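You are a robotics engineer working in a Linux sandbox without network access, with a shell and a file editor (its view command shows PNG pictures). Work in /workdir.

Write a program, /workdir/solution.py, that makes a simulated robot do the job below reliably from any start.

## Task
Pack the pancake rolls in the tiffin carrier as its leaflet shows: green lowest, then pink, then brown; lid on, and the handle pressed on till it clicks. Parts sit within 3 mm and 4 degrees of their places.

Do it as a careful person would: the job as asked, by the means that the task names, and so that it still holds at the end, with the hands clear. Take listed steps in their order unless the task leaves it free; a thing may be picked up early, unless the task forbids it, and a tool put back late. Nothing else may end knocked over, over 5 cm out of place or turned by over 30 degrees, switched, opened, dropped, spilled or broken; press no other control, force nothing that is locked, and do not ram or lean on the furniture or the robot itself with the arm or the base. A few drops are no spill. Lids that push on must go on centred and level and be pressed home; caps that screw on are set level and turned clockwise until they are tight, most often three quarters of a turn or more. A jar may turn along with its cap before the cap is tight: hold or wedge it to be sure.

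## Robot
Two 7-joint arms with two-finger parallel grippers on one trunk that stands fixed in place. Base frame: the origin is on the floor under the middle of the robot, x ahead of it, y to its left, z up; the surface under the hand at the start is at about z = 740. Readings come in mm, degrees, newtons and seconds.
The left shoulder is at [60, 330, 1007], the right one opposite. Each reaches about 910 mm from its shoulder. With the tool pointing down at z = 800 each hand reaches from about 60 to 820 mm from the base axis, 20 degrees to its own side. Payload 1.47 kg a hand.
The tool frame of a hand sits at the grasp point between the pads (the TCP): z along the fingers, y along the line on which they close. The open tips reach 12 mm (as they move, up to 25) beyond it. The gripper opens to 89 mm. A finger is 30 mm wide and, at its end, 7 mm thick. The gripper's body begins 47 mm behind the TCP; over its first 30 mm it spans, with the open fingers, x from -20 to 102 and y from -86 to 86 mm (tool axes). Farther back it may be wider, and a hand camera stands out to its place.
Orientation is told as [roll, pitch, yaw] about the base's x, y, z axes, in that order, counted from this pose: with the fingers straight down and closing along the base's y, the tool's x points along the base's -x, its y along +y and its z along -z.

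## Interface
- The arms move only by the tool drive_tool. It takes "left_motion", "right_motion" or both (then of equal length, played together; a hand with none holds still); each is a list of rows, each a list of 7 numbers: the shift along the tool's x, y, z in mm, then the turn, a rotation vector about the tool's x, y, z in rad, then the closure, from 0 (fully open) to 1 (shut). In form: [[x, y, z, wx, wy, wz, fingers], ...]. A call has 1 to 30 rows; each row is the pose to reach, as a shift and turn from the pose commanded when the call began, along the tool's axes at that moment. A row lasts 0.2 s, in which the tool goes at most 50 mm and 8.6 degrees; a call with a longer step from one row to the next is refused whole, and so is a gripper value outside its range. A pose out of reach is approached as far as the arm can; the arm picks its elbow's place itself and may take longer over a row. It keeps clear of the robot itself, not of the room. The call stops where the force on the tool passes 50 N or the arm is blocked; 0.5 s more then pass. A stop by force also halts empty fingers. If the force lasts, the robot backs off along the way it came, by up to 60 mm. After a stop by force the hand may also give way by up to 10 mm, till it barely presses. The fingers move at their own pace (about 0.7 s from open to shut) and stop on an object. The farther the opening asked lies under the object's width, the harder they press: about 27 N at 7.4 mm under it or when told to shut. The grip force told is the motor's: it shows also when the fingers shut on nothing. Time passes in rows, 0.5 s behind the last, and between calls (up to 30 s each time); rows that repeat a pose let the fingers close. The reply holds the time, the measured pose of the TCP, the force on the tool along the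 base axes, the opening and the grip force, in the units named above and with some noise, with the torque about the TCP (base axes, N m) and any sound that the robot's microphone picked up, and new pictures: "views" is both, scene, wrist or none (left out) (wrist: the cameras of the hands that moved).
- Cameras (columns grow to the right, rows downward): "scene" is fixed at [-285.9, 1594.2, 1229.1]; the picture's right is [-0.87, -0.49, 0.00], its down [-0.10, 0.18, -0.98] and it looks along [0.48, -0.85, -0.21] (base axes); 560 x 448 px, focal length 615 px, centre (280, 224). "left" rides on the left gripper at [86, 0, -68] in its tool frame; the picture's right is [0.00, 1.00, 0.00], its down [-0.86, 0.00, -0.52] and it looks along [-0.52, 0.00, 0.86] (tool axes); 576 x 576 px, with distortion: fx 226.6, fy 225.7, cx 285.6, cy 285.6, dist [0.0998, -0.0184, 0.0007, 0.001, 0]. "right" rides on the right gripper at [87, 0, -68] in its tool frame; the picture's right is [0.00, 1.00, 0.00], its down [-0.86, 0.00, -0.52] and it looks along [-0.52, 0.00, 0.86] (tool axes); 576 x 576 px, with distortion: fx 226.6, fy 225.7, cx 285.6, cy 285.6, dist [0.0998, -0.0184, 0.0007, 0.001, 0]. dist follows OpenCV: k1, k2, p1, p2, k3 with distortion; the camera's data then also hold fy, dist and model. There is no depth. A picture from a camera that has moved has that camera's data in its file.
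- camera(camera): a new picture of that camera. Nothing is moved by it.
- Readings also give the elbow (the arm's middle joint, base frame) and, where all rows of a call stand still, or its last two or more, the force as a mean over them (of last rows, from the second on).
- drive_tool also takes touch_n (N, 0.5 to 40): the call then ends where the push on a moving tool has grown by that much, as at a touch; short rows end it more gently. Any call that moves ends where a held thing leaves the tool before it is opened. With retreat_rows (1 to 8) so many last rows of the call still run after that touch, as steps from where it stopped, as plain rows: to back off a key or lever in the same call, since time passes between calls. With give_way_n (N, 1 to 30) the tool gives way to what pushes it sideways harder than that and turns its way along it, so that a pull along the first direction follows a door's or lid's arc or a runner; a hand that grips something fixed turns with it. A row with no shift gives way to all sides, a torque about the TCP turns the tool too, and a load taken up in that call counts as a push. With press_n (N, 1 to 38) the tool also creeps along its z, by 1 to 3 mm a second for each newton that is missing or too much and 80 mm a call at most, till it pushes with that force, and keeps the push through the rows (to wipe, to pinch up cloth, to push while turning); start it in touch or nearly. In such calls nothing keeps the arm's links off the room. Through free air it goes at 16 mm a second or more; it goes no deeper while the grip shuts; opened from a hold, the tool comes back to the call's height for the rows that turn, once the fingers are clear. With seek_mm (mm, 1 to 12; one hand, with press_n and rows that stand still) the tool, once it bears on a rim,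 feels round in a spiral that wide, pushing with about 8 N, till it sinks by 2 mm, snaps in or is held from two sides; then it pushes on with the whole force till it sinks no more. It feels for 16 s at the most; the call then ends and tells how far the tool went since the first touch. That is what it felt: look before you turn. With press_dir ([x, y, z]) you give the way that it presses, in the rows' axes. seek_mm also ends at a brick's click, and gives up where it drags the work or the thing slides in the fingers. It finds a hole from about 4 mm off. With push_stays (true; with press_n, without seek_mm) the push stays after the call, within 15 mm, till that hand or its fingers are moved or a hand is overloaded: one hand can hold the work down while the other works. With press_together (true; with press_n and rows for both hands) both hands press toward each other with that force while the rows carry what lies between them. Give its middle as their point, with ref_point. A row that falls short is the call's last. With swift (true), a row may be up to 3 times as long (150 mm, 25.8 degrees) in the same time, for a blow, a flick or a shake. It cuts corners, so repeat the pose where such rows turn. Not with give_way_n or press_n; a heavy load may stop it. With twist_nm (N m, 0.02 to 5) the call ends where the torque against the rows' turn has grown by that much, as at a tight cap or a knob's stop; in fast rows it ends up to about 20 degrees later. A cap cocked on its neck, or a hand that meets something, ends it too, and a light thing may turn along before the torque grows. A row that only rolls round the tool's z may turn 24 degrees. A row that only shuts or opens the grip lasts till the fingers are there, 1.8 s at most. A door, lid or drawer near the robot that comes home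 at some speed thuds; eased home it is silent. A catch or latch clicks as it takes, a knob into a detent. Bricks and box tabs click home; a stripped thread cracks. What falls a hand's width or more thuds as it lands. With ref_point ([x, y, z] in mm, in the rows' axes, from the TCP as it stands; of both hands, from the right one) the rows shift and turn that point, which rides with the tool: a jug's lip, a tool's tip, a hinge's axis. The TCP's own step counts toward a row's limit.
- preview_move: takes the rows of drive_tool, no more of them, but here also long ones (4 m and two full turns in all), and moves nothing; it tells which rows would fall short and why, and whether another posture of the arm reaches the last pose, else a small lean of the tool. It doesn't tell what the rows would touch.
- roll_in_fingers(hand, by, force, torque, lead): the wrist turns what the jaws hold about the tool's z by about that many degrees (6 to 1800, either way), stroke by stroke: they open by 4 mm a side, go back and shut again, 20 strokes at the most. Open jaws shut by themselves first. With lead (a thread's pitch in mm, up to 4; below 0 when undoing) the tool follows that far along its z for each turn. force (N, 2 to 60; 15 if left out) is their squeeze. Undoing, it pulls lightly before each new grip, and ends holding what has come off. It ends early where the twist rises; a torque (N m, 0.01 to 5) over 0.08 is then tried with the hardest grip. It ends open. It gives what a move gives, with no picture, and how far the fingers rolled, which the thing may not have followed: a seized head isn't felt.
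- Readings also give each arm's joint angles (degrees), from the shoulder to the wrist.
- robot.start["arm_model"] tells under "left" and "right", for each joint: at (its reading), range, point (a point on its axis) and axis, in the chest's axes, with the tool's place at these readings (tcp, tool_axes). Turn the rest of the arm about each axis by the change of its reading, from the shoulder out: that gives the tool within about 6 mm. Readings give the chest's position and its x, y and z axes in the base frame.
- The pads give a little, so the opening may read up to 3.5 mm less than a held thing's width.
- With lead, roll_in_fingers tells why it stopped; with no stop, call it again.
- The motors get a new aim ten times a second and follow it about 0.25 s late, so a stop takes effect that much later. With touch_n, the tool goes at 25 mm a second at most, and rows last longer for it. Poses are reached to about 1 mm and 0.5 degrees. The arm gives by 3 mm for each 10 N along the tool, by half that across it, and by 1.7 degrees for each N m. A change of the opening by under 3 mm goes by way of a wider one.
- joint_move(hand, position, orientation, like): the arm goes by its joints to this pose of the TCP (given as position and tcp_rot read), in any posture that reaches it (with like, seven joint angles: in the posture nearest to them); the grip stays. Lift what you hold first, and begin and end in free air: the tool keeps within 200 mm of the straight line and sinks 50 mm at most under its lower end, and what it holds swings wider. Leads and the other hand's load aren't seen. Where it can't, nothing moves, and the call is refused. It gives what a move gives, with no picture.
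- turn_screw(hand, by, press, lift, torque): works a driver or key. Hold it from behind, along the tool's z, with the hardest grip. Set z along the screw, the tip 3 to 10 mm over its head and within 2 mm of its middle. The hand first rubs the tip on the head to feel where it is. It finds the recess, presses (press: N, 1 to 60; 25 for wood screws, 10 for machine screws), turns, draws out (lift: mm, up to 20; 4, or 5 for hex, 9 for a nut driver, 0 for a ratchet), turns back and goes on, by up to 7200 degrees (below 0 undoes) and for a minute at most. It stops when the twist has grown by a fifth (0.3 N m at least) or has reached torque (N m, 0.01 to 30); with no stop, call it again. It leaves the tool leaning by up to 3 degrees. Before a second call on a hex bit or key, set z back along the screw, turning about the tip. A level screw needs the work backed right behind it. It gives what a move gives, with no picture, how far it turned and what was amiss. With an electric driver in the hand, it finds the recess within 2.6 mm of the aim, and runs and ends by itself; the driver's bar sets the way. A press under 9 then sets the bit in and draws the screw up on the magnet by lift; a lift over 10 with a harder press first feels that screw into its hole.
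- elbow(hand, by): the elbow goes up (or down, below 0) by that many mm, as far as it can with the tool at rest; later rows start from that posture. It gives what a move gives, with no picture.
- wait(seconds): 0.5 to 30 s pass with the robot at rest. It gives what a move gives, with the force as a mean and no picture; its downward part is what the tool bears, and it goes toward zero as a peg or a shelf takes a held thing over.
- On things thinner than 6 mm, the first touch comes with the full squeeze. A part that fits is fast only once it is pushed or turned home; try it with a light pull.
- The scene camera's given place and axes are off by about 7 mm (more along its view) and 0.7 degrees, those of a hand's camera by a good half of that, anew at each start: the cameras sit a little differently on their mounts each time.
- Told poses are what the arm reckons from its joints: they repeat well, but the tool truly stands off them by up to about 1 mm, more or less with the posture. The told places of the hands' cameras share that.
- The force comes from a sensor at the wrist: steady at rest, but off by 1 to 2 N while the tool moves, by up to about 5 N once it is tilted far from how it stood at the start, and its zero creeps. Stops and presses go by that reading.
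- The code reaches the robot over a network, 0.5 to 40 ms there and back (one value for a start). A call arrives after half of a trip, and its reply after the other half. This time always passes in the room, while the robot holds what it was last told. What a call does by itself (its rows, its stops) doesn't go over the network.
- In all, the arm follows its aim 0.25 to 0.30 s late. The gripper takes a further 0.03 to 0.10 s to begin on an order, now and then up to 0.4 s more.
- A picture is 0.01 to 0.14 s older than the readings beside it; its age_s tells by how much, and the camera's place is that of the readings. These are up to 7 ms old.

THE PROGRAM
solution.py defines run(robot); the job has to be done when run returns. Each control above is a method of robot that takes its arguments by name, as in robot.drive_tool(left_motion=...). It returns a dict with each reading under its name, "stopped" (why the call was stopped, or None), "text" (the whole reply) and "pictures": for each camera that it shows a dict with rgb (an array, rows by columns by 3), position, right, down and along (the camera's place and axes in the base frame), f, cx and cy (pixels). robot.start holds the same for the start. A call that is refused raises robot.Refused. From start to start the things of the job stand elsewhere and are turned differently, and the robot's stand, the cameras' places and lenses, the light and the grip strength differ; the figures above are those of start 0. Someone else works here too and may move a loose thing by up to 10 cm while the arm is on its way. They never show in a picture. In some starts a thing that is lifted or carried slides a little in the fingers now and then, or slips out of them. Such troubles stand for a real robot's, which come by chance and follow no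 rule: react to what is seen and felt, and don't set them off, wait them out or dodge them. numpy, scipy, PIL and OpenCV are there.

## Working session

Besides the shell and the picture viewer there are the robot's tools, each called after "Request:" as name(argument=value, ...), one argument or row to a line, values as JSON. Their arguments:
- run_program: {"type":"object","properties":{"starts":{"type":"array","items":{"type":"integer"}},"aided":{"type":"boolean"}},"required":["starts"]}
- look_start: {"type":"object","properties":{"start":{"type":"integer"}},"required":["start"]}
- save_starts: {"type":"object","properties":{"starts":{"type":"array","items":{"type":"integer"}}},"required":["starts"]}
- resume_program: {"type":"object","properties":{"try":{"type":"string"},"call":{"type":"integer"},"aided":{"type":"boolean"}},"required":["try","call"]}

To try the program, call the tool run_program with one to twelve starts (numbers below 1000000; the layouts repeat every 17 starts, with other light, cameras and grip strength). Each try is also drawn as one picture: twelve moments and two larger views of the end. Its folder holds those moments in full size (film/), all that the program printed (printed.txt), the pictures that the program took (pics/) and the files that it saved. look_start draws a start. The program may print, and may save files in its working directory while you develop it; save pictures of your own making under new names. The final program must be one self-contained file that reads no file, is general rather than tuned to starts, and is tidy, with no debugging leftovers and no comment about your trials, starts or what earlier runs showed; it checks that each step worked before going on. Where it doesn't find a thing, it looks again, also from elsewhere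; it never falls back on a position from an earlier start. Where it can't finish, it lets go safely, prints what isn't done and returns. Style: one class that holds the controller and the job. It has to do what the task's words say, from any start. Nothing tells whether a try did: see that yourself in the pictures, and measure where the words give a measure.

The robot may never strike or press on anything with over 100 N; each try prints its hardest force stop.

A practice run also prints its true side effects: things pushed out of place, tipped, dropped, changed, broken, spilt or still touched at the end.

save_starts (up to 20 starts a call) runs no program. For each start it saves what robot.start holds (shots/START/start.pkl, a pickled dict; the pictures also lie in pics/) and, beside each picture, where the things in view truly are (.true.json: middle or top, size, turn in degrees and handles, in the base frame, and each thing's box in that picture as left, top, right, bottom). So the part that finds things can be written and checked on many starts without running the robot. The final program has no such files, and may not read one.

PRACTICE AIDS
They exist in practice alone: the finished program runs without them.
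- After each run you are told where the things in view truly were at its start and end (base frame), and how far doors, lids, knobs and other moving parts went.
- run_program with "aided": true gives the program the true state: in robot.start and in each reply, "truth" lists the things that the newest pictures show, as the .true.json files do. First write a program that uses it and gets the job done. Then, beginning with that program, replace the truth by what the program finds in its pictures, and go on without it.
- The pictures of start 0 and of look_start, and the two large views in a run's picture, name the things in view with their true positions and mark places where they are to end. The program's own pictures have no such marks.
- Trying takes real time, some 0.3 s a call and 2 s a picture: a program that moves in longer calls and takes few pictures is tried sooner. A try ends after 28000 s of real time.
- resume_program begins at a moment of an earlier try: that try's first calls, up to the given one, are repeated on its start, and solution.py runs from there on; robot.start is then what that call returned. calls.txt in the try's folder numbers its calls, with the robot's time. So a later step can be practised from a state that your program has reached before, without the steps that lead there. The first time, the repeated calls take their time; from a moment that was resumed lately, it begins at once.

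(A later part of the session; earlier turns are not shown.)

```bash
cd /workdir && ls && wc -l src/*.py && cat src/10_head.py src/20_parts.py src/30_core.py
```

```text
ba.py
base.py
calib.py
collect.py
crop.py
dev.py
dev_build.py
ed.py
exp.py
extra.py
geo.py
gf.py
gm.py
gs.py
gs2.py
gs3.py
he0_left.npy
he0_right.npy
kin.py
kin2.py
lab.py
lf.sh
lg.sh
log.txt
lq.sh
lying.py
meas.py
mont.py
pics
plansim.py
rep.py
resume.py
runs
shots
show.py
solution.py
src
st.py
start0
survey.py
t1.py
t10.py
t11.py
t2.py
t3.py
t4.py
t5.py
t6.py
t7.py
t8.py
t9.py
x1.py
  215 src/10_head.py
  152 src/20_parts.py
  236 src/30_core.py
   76 src/40_look.py
  205 src/50_find.py
  176 src/60_watch.py
  256 src/70_handle.py
  135 src/80_job.py
 1451 total
"""Packs pancake rolls into a tiffin carrier with two arms and their hand cameras.

The leaflet's order is kept: tin, three green rolls, tin, three pink, tin, three brown, lid, handle.
Lengths are in mm, angles in degrees, and poses are 4 x 4 matrices in the base frame.
"""
import itertools
from contextlib import suppress
from functools import lru_cache, partial
from types import SimpleNamespace

import cv2
import numpy as np
from numpy.linalg import inv, norm
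from scipy.optimize import least_squares
from scipy.spatial.transform import Rotation

# The robot.
SIDE = {"left": 1, "right": -1}
SHOULDER = {hand: np.array([60.0, 330.0 * side, 1007.0]) for hand, side in SIDE.items()}
PARKED = {hand: np.array([340.0, 360.0 * side, 1047.0]) for hand, side in SIDE.items()}
OTHER = {"left": "right", "right": "left"}
FINGERS_DOWN = np.diag([-1.0, 1.0, -1.0])
FULL_OPENING = 89.0
CAMERA_IN_TOOL = np.array([86.0, 0.0, -68.0])
UPPER_ARM, FOREARM, WRIST_OFFSET, HAND_LENGTH = 298.0, 351.0, 76.0, 247.0
ELBOW_SWING = 33.0
HOVER = 60.0
UP = np.array([0.0, 0.0, 1.0])

# The room, counted from the table's far right corner.
TABLE_Z = 740.0
WALL_GAP = 8.0
SHELF_DEPTH, SHELF_HEIGHT = 180.0, 485.0

# The parts. A part's x axis is its long one. Its origin is under its middle, but a roll's is in its middle.
TRAY_FLOOR = 4.0
BASE_HEIGHT = 5.0
POST_RADIUS = 80.8
POST_HEIGHT = 180.0
TIN_HEIGHT = 45.0
TIN_FLOOR = 4.0
LUG_HEIGHT = 41.0
BEDS, BED_PITCH = (-1, 1, 0), 42.0
ROLL_MIDDLE = 12.0
ASTRIDE_OPENING = 22
LID_PLUG = 7.0
GRIP_HEIGHT = 58.5
SOCKET_DEPTH = 18.0
LEAFLET_LEAN = 24.0
OVER_POSTS = TABLE_Z + POST_HEIGHT + 12
LAYERS = ("green", "pink", "brown")

# How far a believed pose may be off, along and about a part's own axes.
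RESTING = (8, 8, 1, 0.3, 0.3, 8)
LOOSE = (4, 4, 3, 3, 3, 4)
FALLEN = (8, 8, 10, 10, 10, 8)
ROLLED = (8, 8, 10, 0.5, 12, 8)
PINCHED = (4, 0.5, 2, 0.3, 5, 0.2)

# How many pixels to either side of an outline its edges are sought, round by round.
SEARCH = (12, 8, 5, 3, 2, 2)
WIDE_SEARCH = (18, 12, 8, 5, 3, 2)

# The places of the table that are searched.
MAP_STEP = 2.5
MAP = np.stack(np.meshgrid(np.arange(180, 1150, MAP_STEP), np.arange(-750, 700, MAP_STEP), 0.0, indexing="ij"), -1)[:, :, 0]


def pose_of(position=(0, 0, 0), rotation=None, yaw=0.0):
    pose = np.eye(4)
    pose[:3, :3] = Rotation.from_euler("z", yaw, degrees=True).as_matrix() if rotation is None else rotation
    pose[:3, 3] = position
    return pose


def nudge(vector):
    """The pose made of a shift and a rotation vector."""
    return pose_of(vector[:3], Rotation.from_rotvec(vector[3:], degrees=True).as_matrix())


def shifted(pose, offset):
    return pose_of(pose[:3, 3] + offset, pose[:3, :3])


def backed_off(tool, distance):
    return shifted(tool, -distance * tool[:3, 2])


def upright(pose):
    return pose_of(pose[:3, 3], yaw=yaw_of(pose))


def among(thing, things):
    return any(thing is other for other in things)


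def apply(pose, points):
    return np.asarray(points, float) @ pose[:3, :3].T + pose[:3, 3]


def unit(vectors):
    return vectors / np.maximum(norm(vectors, axis=-1, keepdims=True), 1e-9)


def wrap(angle, period=360.0):
    return (angle + period / 2) % period - period / 2


def bearing(vector):
    return np.degrees(np.arctan2(vector[1], vector[0]))


def angle_between(first, second):
    return np.degrees(np.arccos(np.clip(unit(first) @ unit(second), -1, 1)))


def yaw_of(pose):
    return bearing(pose[:, 0])


def tilt_of(pose):
    return angle_between(pose[:3, 2], UP)


def gap(first, second):
    """Distance and angle between two poses."""
    turn = Rotation.from_matrix(first[:3, :3].T @ second[:3, :3])
    return norm(first[:3, 3] - second[:3, 3]), np.degrees(turn.magnitude())


def attitude(azimuth, lean=0.0, tilt=0.0):
    """Tool axes with the camera toward the azimuth, the hand leant to the left of it and tilted away from it."""
    return Rotation.from_euler("ZXY", [azimuth + 180, lean, tilt], degrees=True).as_matrix() @ FINGERS_DOWN


def ring(radius, z, count=72):
    angles = np.linspace(0, 2 * np.pi, count, endpoint=False)
    return np.c_[radius * np.cos(angles), radius * np.sin(angles), np.full(count, z)]


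def block(*values):
    """All combinations of the values, one in each row."""
    return np.array(list(itertools.product(*values)), float)


def fingertip(opening):
    """How far the fingertips reach beyond the TCP."""
    return np.sqrt(55.0 ** 2 - (opening / 2 - 9) ** 2) - 29.8


@lru_cache(maxsize=None)
def hand_shape(opening):
    """Points on each convex piece of a hand, in the tool frame. A piece joins two sections (x, x, y, y, z)."""
    y, tip = opening / 2, fingertip(opening)
    finger = [((-13, 13, y, y + 6.5, tip), (-15.5, 15.5, y, y + 7, tip - 3), 5),
              ((-15.5, 15.5, y, y + 7, tip - 3), (-15.5, 15.5, y, y + 7, tip - 40), 7),
              ((-9, 9, y + 7, y + 13.5, tip - 11), (-9, 9, y + 7, y + 13.5, tip - 45), 7),
              ((-15, 15, y + 3, y + 17.5, tip - 42), (-15, 15, 13, 28, -70), 9),
              ((-6, 6, y + 10, y + 18, tip - 49), (-6, 6, y + 20, y + 51, tip - 69), 9),
              ((-6, 6, y + 20, y + 51, tip - 69), (-6, 6, 40, 55, -80), 13)]
    body = [((-24, 28, -52, 52, -52), (-37, 37, -48, 48, -150), 14),
            ((-58, -35, -17, 17, -82), (-58, -35, -17, 17, -120), 14),
            ((72, 104, -14, 14, -66), (72, 108, -14, 14, -100), 14),
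            ((70, 82, -6, 6, -88), (35, 45, -6, 6, -127), 14),
            ((-40, 40, -50, 50, -150), (-48, 48, -48, 48, -295), 18)]

    def surface(first, last, step):
        first, last = np.array(first, float), np.array(last, float)
        extent = np.maximum(first[[1, 3]] - first[[0, 2]], last[[1, 3]] - last[[0, 2]])
        grid = block(*(np.linspace(0, 1, int(size / step) + 2) for size in (*extent, abs(last - first).max())))
        u, v, w = grid[((grid == 0) | (grid == 1)).any(axis=1)].T
        x0, x1, y0, y1, z = (first + np.outer(w, last - first)).T
        return np.c_[x0 + u * (x1 - x0), y0 + v * (y1 - y0), z]

    fingers = [surface(*piece) * [1, side, 1] for piece in finger for side in (1, -1)]
    return SimpleNamespace(fingers=fingers, points=np.vstack(fingers + [surface(*piece) for piece in body]))


def project(view, points):
    """Pixels of base-frame points. Those outside the lens's field land off the picture."""
    local = (np.asarray(points, float) - view.camera[:3, 3]) @ view.camera[:3, :3]
    flat = local[..., :2] / np.maximum(local[..., 2:], 1e-6)
    flat = flat / np.maximum(norm(flat, axis=-1, keepdims=True) / 2.0, 1.0)
    x, y = flat[..., 0], flat[..., 1]
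    k1, k2, p1, p2, k3 = view.distortion
    r2 = x * x + y * y
    radial = 1 + r2 * (k1 + r2 * (k2 + r2 * k3))
    bent = np.stack([x * radial + 2 * p1 * x * y + p2 * (r2 + 2 * x * x),
                     y * radial + 2 * p2 * x * y + p1 * (r2 + 2 * y * y)], axis=-1)
    return bent * view.lens[[0, 1], [0, 1]] + view.lens[:2, 2]


def sight_lines(view, pixels):
    """Directions of pixels in the camera's own axes."""
    pixels = np.asarray(pixels, float).reshape(-1, 1, 2)
    flat = cv2.undistortPointsIter(pixels, view.lens, view.distortion, None, None, (3, 30, 1e-4)).reshape(-1, 2)
    return unit(np.c_[flat, np.ones(len(flat))])


def on_level(view, pixels, z):
    """The points at height z that the pixels show."""
    lines, eye = sight_lines(view, pixels) @ view.camera[:3, :3].T, view.camera[:3, 3]
    return eye + lines * (z - eye[2]) / np.minimum(lines[:, 2:], -0.02)


def sample(image, pixels):
    """Image values at pixels, and zero outside of it."""
    grid = np.asarray(pixels, np.float32).reshape(len(pixels), -1, 2)
    return cv2.remap(image, grid, None, cv2.INTER_LINEAR).reshape(pixels.shape[:-1] + image.shape[2:])


def blur(image, sigma):
    return cv2.GaussianBlur(image, (0, 0), sigma)




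def lathe(*profile):
    return np.vstack([ring(radius, z, 48) for radius, z in profile])


def roll_skin():
    section = ring(1, 0, 32)[:, :2]
    section = np.sign(section) * abs(section) ** 0.86 * [13.0, 12.3]
    profile = ((27.4, 1.0), (33.0, 0.9), (35.7, 0.7), (37.0, 0.4))
    return np.vstack([np.c_[np.full(32, end * x), section * scale] for x, scale in profile for end in (1, -1)])


def both(points, colour="", thickness=0.0):
    """An outline and its twin across the middle of the part."""
    return [(np.multiply(points, [side, side, 1]), colour, thickness) for side in (1, -1)]


def part(patch, solids, outlines, count=1, stance=(0, 0, 0, 0, 0, 0), falls=(), openings=None):
    """The model of a kind of part.

    patch: colour, height and size (or diameter) of what shows best from above.
    solids: spans of |x|, |y| and z (or of radius and z) and the rounding of the blocks that it is made of.
    outlines: points, colour and thickness of the convex pieces whose edges show in pictures.
    stance: its pose at rest, from the floor under the patch.
    falls: other poses in which it may lie after a fall.
    openings: of the fingers, to go round it, to hold it, as they then read, and to let it go.
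    """
    skin = np.vstack([points for points, _, _ in outlines])
    radius = max(norm([xs[1], ys[1] if ys else 0, zs[1]]) for xs, ys, zs, _ in solids)
    corners = np.vstack([block((-xs[1], xs[1]), (-(ys or xs)[1], (ys or xs)[1]), zs) for xs, ys, zs, _ in solids])
    return SimpleNamespace(patch=patch, solids=solids, outlines=outlines, count=count, stance=nudge(np.array(stance)),
                           falls=[nudge(np.array(fall)) for fall in falls], openings=openings, skin=skin, radius=radius, corners=corners)


def tray(length, width, colour):
    x, y = length / 2, width / 2
    return part(patch=(colour, 8, (length, width)),
                solids=[((-x, x), (-y, y), (-20, TRAY_FLOOR), 0), ((x - 8, x), (-y, y), (0, 12), 2),
                        ((-x, x), (y - 8, y), (0, 12), 2)],
                outlines=[(block((-x, x), (-y, y), [11]), colour, 0)])


PROPPED = [(0, 0, 17, *tilt) for tilt in ring(14, 0, 6)]

PARTS = {
    "red tray": tray(360, 350, "red"),
    "white tray": tray(320, 310, "grey"),
    "frame": part(
        patch=("grey", BASE_HEIGHT, (140,)),
        solids=[((-70, 70), None, (0, BASE_HEIGHT), 0), ((79, 82.6), (-8, 8), (0, POST_HEIGHT), 0)],
        outlines=[(ring(70.5, BASE_HEIGHT), "grey", 0), *both(block((70, 82.5), (-8, 8), [4]), "grey"),
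                  *both(np.vstack([block((79.5, 82.4), (-8, 8), (0, 172)), block((80, 82), (-3, 3), [POST_HEIGHT])]))]),
    "leaflet": part(
        patch=("grey", 5, (420, 40)), stance=(0, -15, 0, -LEAFLET_LEAN, 0, 0),
        solids=[((-210, 210), (-6, 6), (0, 297), 0)],
        outlines=[(block(x, [-6], z), "", 0) for x, z in (((-210, 210), [0]), ([-210], (0, 120)), ([210], (0, 120)))]),
    "tin": part(
        count=3, patch=("leaf", TIN_FLOOR + 3, (126,)), falls=PROPPED, openings=(24, 0, 6, 16),
        solids=[((-68, 68), None, (0, TIN_FLOOR), 0), ((68.4, 71.4), None, (0, TIN_HEIGHT), 1),
                ((70, 87.5), (10.5, 13), (40, 42), 0), ((84.5, 87.5), (-13, 13), (40, 42), 0),
                ((16.5, 25.5), (-51, 51), (1, 12), 4.4)],
        outlines=[(ring(70.1, 43.8), "dark", 1.2), (ring(70.1, 43.8), "light", -1.2), (ring(65.2, TIN_FLOOR), "leaf", 0),
                  *both(block((70.5, 87), (-13.2, 13.2), [41])), *both(block((70.8, 84.4), (-10.6, 10.6), [41]))]),
    "lid": part(
        patch=("black", 30, (25,)), falls=PROPPED, openings=(45, 0, 25, 40),
        solids=[((-73.5, 73.5), None, (4, 11), 3), ((-12, 12), None, (0, 36), 2)],
        outlines=[(ring(71.8, 11.5), "light", 0), (ring(72, 9), "dark", 1.3),
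                  (lathe((12, 21.5), (12, 35), (10.5, 36)), "dark", 0)]),
    "handle": part(
        patch=("brown", GRIP_HEIGHT, (90, 20)), openings=(42, 0, 20.5, 38),
        falls=[(0, 0, 13, 93, 0, 0), (0, 0, 13, -93, 0, 0)],
        solids=[((-45, 45), (-10, 10), (48.5, 68.5), 9), ((74.7, 86.3), (-12.3, 12.3), (0, 22), 0),
                ((40, 62), (-3, 3), (54, 61.5), 3), ((65, 73), (-3, 3), (44, 52), 3), ((76, 84), (-3, 3), (20, 42), 3)],
        outlines=[(lathe((8.3, -44.7), (10.3, -42.6), (10.3, 42.6), (8.3, 44.7))[:, ::-1] + GRIP_HEIGHT * UP, "brown", 0),
                  *both([[57.5, 0, GRIP_HEIGHT], [81, 0, 37.4]], thickness=3.1),
                  *both(block((74.8, 86), (-12.2, 12.2), (0, 22)))]),
    **{colour: part(
        count=3, patch=(colour, 14, (75, 28)), stance=(0, 0, ROLL_MIDDLE, 0, 0, 0), openings=(36, 25, 25.3, 29.2),
        solids=[((-37.5, 37.5), (-13.5, 13.5), (-12, 12), 11)],
        outlines=[(roll_skin(), colour, 0)]) for colour in LAYERS},
}

# Spans of log(red / green), log(blue / green) and log(brightness), counted from the table's own.
COLOURS = {
    "table": ((-0.14, 0.09), (-0.16, 0.09), (-1.6, 1)),
    "grey": ((0.11, 0.33), (0.0, 0.3), (-0.9, 2)),
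    "black": ((-0.2, 0.35), (0.05, 0.5), (-5, -0.9)),
    "red": ((0.8, 2), (-0.3, 0.2), (-2.5, 1)),
    "leaf": ((-0.9, -0.03), (-0.9, -0.16), (-2.8, -0.2)),
    "green": ((-0.7, 0.1), (-2, -0.4), (-2, 1)),
    "pink": ((0.42, 1.2), (0.18, 0.6), (-1.6, 1)),
    "brown": ((0.33, 0.9), (-0.5, 0.14), (-2.6, 0.5)),
}


def distance_to(thing, points):
    """Signed distances from base-frame points to a part."""
    x, y, z = np.moveaxis((points - thing.pose[:3, 3]) @ thing.pose[:3, :3], -1, 0)
    nearest = np.inf
    for xs, ys, zs, rounding in PARTS[thing.kind].solids:
        spans = ((abs(x), xs), (abs(y), ys), (z, zs)) if ys else ((np.hypot(x, y), xs), (z, zs))
        beyond = np.array([np.maximum(low - value, value - high) + rounding for value, (low, high) in spans])
        nearest = np.minimum(nearest, norm(beyond.clip(0), axis=0) + beyond.max(axis=0).clip(None, 0) - rounding)
    return nearest


def silhouette(points, eye, spacing):
    """Points along the outline of a convex piece as an eye sees it, with tangents and outward normals."""
    ahead = unit(points.mean(axis=0) - eye)
    right = unit(np.cross(ahead, [0.6, 0.8, 0.01]))
    flat = (points - eye) @ np.c_[right, np.cross(ahead, right)] / ((points - eye) @ ahead).clip(1)[:, None]
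    corners = points[cv2.convexHull(flat.astype(np.float32), returnPoints=False)[:, 0]]
    sides = np.roll(corners, -1, axis=0) - corners
    ends = np.cumsum(norm(sides, axis=1))
    along = np.arange(spacing / 2, ends[-1], spacing)
    index = np.searchsorted(ends, along)
    tangents = unit(sides[index])
    outline = corners[index] + sides[index] - tangents * (ends[index] - along)[:, None]
    return outline, tangents, unit(np.cross(tangents, outline - eye))


@lru_cache(maxsize=None)
def grips(kind, cramped=False):
    """The ways to hold a part: the tool's pose in the part's frame, and how awkward that is."""
    def grip(point, azimuth, lean, tilt, depth, penalty=0.0):
        axes = attitude(azimuth, lean, tilt)
        return (pose_of(point + axes[:, 2] * (depth - fingertip(PARTS[kind].openings[2])), axes),
                ((tilt - 14) / 28) ** 2 + (lean / 22) ** 2 + penalty)

    def roll_grip(azimuth, lean, tilt, shallow=0, off_middle=0):
        """The fingertips stay just off the floor, and what they cover of the roll's axis is centred."""
        depth = min(3.0, 11.5 - shallow - abs(lean) * 0.36 - abs(tilt) * 0.22)
        covered = np.clip(depth / np.tan(np.radians(abs(tilt) + 0.1)), -8, 15.5)
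        ahead = (np.sign(tilt) * (15.5 - covered) / 2 + off_middle) * np.cos(np.radians(azimuth))
        return grip([ahead, 0, 0], azimuth, lean, tilt, depth, (shallow / 5) ** 2 + abs(off_middle) / 10)

    if kind == "tin":
        return [grip([0, 69.5 * side, TIN_HEIGHT - 24], azimuth, 0, tilt, 0)
                for side, azimuth, tilt in block((1, -1), (0, 180), (-12, -5, 3, 12, 20, 28, 35))]
    if kind == "lid":
        return [grip(27 * UP, azimuth, 0, tilt, 7 - tilt / 8)
                for azimuth, tilt in block(range(0, 360, 20), (5, 15, 25, 35, 45))]
    if kind == "handle":
        leans = [*range(-40, 41, 10), *((-110, -95, -80, 80, 95, 110) if cramped else ())]
        return [grip(GRIP_HEIGHT * UP, azimuth, lean, tilt, 12 if abs(lean) < 45 else 2.5)
                for azimuth, lean, tilt in block((0, 180), leans, range(-15, 36, 10))]
    if cramped:
        ways = block((0, 180), range(-20, 21, 5), range(-24, 49, 12), (0, 3.5, 7), (-12, 0, 12))
        return [roll_grip(*way) for way in ways if abs(way[1]) * 0.36 + way[3] < 11]
    leans, tilts = (-18, -15, -7, 0, 7, 15, 18), (-22, -10, 0, 10, 19, 25, 31, 37)
    return [roll_grip(*way) for way in block((0, 180), leans, tilts)]


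class TiffinPacker:
    """The controller of both arms and the packing job.

    One hand works at a time while the other is parked. An attempt that goes wrong raises RuntimeError and is made anew.
    """

    def __init__(self, robot):
        self.robot = robot
        self.state = robot.start
        self.hand = "left"
        self.opening = {hand: FULL_OPENING for hand in SIDE}
        self.mount = {hand: np.eye(4) for hand in SIDE}
        self.table_colour = {}
        self.on_table = np.zeros(MAP.shape[:2], bool)
        self.corner = MAP[-1, 0] + TABLE_Z * UP
        self.things = [SimpleNamespace(kind=kind, pose=None) for kind in PARTS for _ in range(PARTS[kind].count)]
        self.frame = self.of_kind("frame")[0]
        self.stack = [self.frame]
        self.packed_rolls = []
        self.load = None
        self.in_hand = np.eye(4)
        self.errand = None
        self.unchecked = None
        self.attempts = {hand: [] for hand in SIDE}
        self.eased = []
        self.sounds = []

    def of_kind(self, kind):
        return [thing for thing in self.things if thing.kind == kind]

    def others(self, *these):
        """The parts whose places are known, but for these."""
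        return [thing for thing in self.things if thing.pose is not None and not among(thing, these)]

    # ---------------------------------------------------------------- moving

    @property
    def tool(self):
        """The measured pose of the working hand."""
        turn = Rotation.from_euler("xyz", self.reading("tcp_rot"), degrees=True)
        return pose_of(self.reading("position"), turn.as_matrix() @ FINGERS_DOWN)

    def reading(self, name):
        return self.state[f"{self.hand}_{name}"]

    def drive(self, poses, **options):
        """Plays one row for each pose, and tells why the call stopped, if it did."""
        back, closure = inv(self.tool), 1 - self.opening[self.hand] / FULL_OPENING
        steps = [back @ pose for pose in poses]
        rows = [np.r_[step[:3, 3], Rotation.from_matrix(step[:3, :3]).as_rotvec(), closure].tolist() for step in steps]
        self.state = self.robot.drive_tool(**{f"{self.hand}_motion": rows}, **options)
        self.sounds += [line for line in self.state["text"].splitlines() if line.startswith("heard")]
        if self.load:
            self.load.pose = self.tool @ self.in_hand
        return self.state["stopped"]

    def coordinates(self, pose):
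        """Position and attitude angles, with the azimuth counted so that the wrist never crosses its end stop."""
        azimuth, lean, tilt = Rotation.from_matrix(pose[:3, :3] @ FINGERS_DOWN).as_euler("ZXY", degrees=True)
        ahead = bearing(pose[:3, 3] - SHOULDER[self.hand]) + 15 * SIDE[self.hand]
        return np.r_[pose[:3, 3], ahead + wrap(azimuth - 180 - ahead), lean, tilt]

    def between(self, waypoints, step):
        """Poses along straight legs, a row apart."""
        poses = []
        for start, end in zip(waypoints, waypoints[1:]):
            start, end = self.coordinates(start), self.coordinates(end)
            change = abs(end - start)
            count = int(np.ceil(max(norm(change[:3]) / step, (change[3] + norm(change[4:])) / 7.5)))
            poses += [pose_of(at[:3], attitude(*at[3:])) for at in np.linspace(start, end, count + 1)[1:]]
        return poses

    def move(self, *waypoints, step=35.0, **options):
        """Goes straight through the waypoints, and tells why it stopped short, if it did."""
        poses = self.between([self.tool, *waypoints], step) + [waypoints[-1]]
        while poses:
            count = self.mind_elbow(poses[:30]) if step > 20 else 30
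            stopped = self.drive(poses[:count], **options)
            if stopped and "left the tool" in stopped and not self.load:
                return self.move(*waypoints, step=step, **options)
            if stopped:
                return stopped
            poses = poses[count:]
        return None

    def links(self, joints):
        """A point on each joint's axis, the axes and the tool's pose, for joint angles of the working arm."""
        model, points, axes = self.robot.start["arm_model"][self.hand], [], []
        link = pose_of(self.robot.start["chest position"])
        for angle, point, axis in zip(np.subtract(joints, model["at"]), model["point"], model["axis"]):
            points.append(apply(link, point))
            axes.append(link[:3, :3] @ axis)
            turn = Rotation.from_rotvec(np.multiply(axis, angle), degrees=True).as_matrix()
            link = link @ pose_of(point - turn @ point, turn)
        return np.array(points), np.array(axes), link @ pose_of(model["tcp"], np.transpose(model["tool_axes"]))

    def swing(self, joints):
        """How far the elbow is swung inward, and how far it has to rise to get nearer to its usual swing."""
        shoulder, _, _, elbow, wrist, _, _ = self.links(joints)[0]
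        inward = unit(np.cross(wrist - shoulder, UP))
        upward = unit(np.cross(inward, wrist - shoulder))
        offset = [(elbow - shoulder) @ upward, (elbow - shoulder) @ inward * SIDE[self.hand]]
        wanted = np.radians(ELBOW_SWING) if offset[1] > 0 else 0.0
        return bearing(offset), (norm(offset) * np.cos(wanted) - offset[0]) * upward[2]

    def mind_elbow(self, poses):
        """Keeps the elbow inward, off the side wall. Tells through how many of the poses it will stay there."""
        swing, rise = self.swing(self.reading("joint angles"))
        if abs(swing - ELBOW_SWING) > 10 and abs(rise) > 5:
            self.state = self.robot.elbow(hand=self.hand, by=float(rise))
        joints = np.array(self.reading("joint angles"), float)
        allowed = max(18.0, abs(self.swing(joints)[0] - ELBOW_SWING) + 4)
        for count, pose in enumerate(poses):
            points, axes, tool = self.links(joints)
            miss = np.r_[(pose - tool)[:3, 3], Rotation.from_matrix(pose[:3, :3] @ tool[:3, :3].T).as_rotvec()]
            jacobian = np.c_[np.cross(axes, tool[:3, 3] - points), axes].T
            joints += np.degrees(np.linalg.pinv(jacobian) @ miss)
            if abs(self.swing(joints)[0] - ELBOW_SWING) > allowed:
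                return max(count, 1)
        return len(poses)

    def set_opening(self, opening):
        """Moves the fingers alone."""
        self.opening[self.hand] = opening
        if self.drive([self.tool] * 2):
            self.drive([self.tool] * 2)

    @staticmethod
    def arm_at(tool, hand):
        """Where the elbow, the wrist and the back of the hand are for a pose of the tool."""
        axis, shoulder, swing = tool[:3, 2], SHOULDER[hand], np.radians(ELBOW_SWING * SIDE[hand])
        back, elbow = tool[:3, 3] - HAND_LENGTH * axis, shoulder + [50, -120 * SIDE[hand], 120]
        for _ in range(2):
            wrist = back - WRIST_OFFSET * unit(back - elbow - axis * ((back - elbow) @ axis))
            span, out = norm(wrist - shoulder), unit(wrist - shoulder)
            bend = np.arccos(np.clip((UPPER_ARM ** 2 + span ** 2 - FOREARM ** 2) / (2 * UPPER_ARM * span), -1, 1))
            aside = unit(np.cos(swing) * (UP - out * out[2]) + np.sin(swing) * np.array([out[1], -out[0], 0]))
            elbow = shoulder + UPPER_ARM * (np.cos(bend) * out + np.sin(bend) * aside)
        return elbow, wrist, back

    def strain(self, tool, hand):
        """How hard a pose is for an arm while the other is parked: zero when easy, and one at the limit."""
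        elbow, wrist, back = self.arm_at(tool, hand)
        span, forearm = norm(wrist - SHOULDER[hand]), wrist - elbow
        twist = angle_between(back - wrist, tool[:3, 0])
        kink = np.degrees(np.arctan2(unit(back - wrist) @ forearm, tool[:3, 2] @ forearm))
        roll = angle_between(np.cross(forearm, tool[:3, 2]), np.cross(forearm, -UP))
        apart = norm((np.array([tool[:3, 3], back]) - PARKED[OTHER[hand]] - [30, 0, 0])[:, :2], axis=1).min()
        return max(0.0, (span - 590) / 50, (330 - span) / 70, (twist - 100) / 50, (40 - kink) / 25, (roll - 80) / 30,
                   (105 - tilt_of(tool)) / 10, (320 - apart) / 100)

    def room_for(self, points, *ignored):
        """The least distance from points to the table, the walls, the shelf and the parts, up to 40 mm."""
        x, y, z = (points - self.corner).T
        shelf = np.hypot((-SHELF_DEPTH - x).clip(0), (SHELF_HEIGHT - z).clip(0))
        least = min(40.0, z.min(), WALL_GAP - x.max(), WALL_GAP + y.min(), shelf.min() - 10)
        for thing in self.others(*ignored):
            corners = apply(thing.pose, PARTS[thing.kind].corners)
            near = points[points[:, 2] < corners[:, 2].max() + abs(least)]
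            near = near[((near > corners.min(axis=0) - abs(least)) & (near < corners.max(axis=0) + abs(least))).all(axis=1)]
            if len(near):
                least = min(least, distance_to(thing, near).min())
        return least

    def hand_points(self, tools, hand, opening, stride=1):
        """Points on the hand and under the forearm, at each of the poses."""
        points = []
        for tool in tools:
            elbow, wrist, _ = self.arm_at(tool, hand)
            forearm = np.linspace(wrist, elbow, 8)[:, None] + 55 * np.vstack([np.eye(3), -np.eye(3)])
            points += [apply(tool, hand_shape(round(opening)).points[::stride]), forearm.reshape(-1, 3)]
        return np.vstack(points)

    def free_room(self, tools):
        """The room that the working hand and its load have at these poses; negative if one is out of reach."""
        strain = max(self.strain(tool, self.hand) for tool in tools)
        if strain > 1.2:
            return -100 * strain
        opening = max(self.opening[self.hand], self.reading("grip_width"))
        load = [apply(tool @ self.in_hand, PARTS[self.load.kind].skin[::2]) for tool in tools] if self.load else []
        return self.room_for(np.vstack([self.hand_points(tools, self.hand, opening, 3), *load]), self.load)

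    def headroom(self, tool):
        """How far the hand and its load are above the posts at a pose."""
        points = [hand_shape(round(self.opening[self.hand])).points]
        points += [apply(self.in_hand, PARTS[self.load.kind].skin)] if self.load else []
        return apply(tool, np.vstack(points))[:, 2].min() - OVER_POSTS

    def arches(self, start, goal):
        """Ways over the posts, the shortest first. In the later ones the hand points straight down while it turns."""
        def raised(pose, extra, pull):
            inward = unit((SHOULDER[self.hand] - pose[:3, 3]) * [1, 1, 0])
            return shifted(pose, max(extra - self.headroom(pose), 0) * UP + pull * inward)

        def plumb(pose):
            return pose_of(pose[:3, 3], attitude(self.coordinates(pose)[3]))

        for outset, arrival in (([start], [goal]), ([start, plumb(start)], [plumb(goal), goal])):
            for extra, first, second in sorted(block((0, 40), (0, 40, 80), (0, 40, 80)), key=sum):
                yield ([raised(pose, extra, first) for pose in outset]
                       + [raised(pose, extra, second) for pose in arrival])

    def travel(self, goal):
        """Goes to a pose by an arch over the posts, wherever they may stand by now, and feels its way down."""
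        start, best, most = self.tool, None, -np.inf
        wanted = min(15.0, self.free_room([start]) - 2, self.free_room([goal]) - 2)
        for arch in self.arches(start, goal):
            room = self.free_room(self.between([start, *arch, goal], 25) + [goal])
            if room > most + 1:
                best, most = arch, room
            if room >= wanted:
                break
        if most < min(wanted, 1.0):
            raise RuntimeError("the hand has no clear way")
        if self.headroom(goal) > -5:
            stopped = self.move(*best, goal)
        else:
            stopped = self.move(*best) or self.move(goal, step=25, touch_n=3)
        if stopped or gap(self.tool, goal)[0] > 8:
            raise RuntimeError("the hand was stopped on its way")

    def park(self):
        self.travel(pose_of(PARKED[self.hand], attitude(0)))

    def work_with(self, hand):
        if hand != self.hand:
            self.park()
            self.hand = hand

    def unwind(self):
        """Brings the arm by its joints into a posture with the elbow inward and the camera in front."""
        self.state = self.robot.joint_move(hand=self.hand, position=[540, 240 * SIDE[self.hand], TABLE_Z + 340],
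                                           orientation=[0, 0, 180], like=[89, 16, -88, 97, 16, 82, 0])
        self.park()
```

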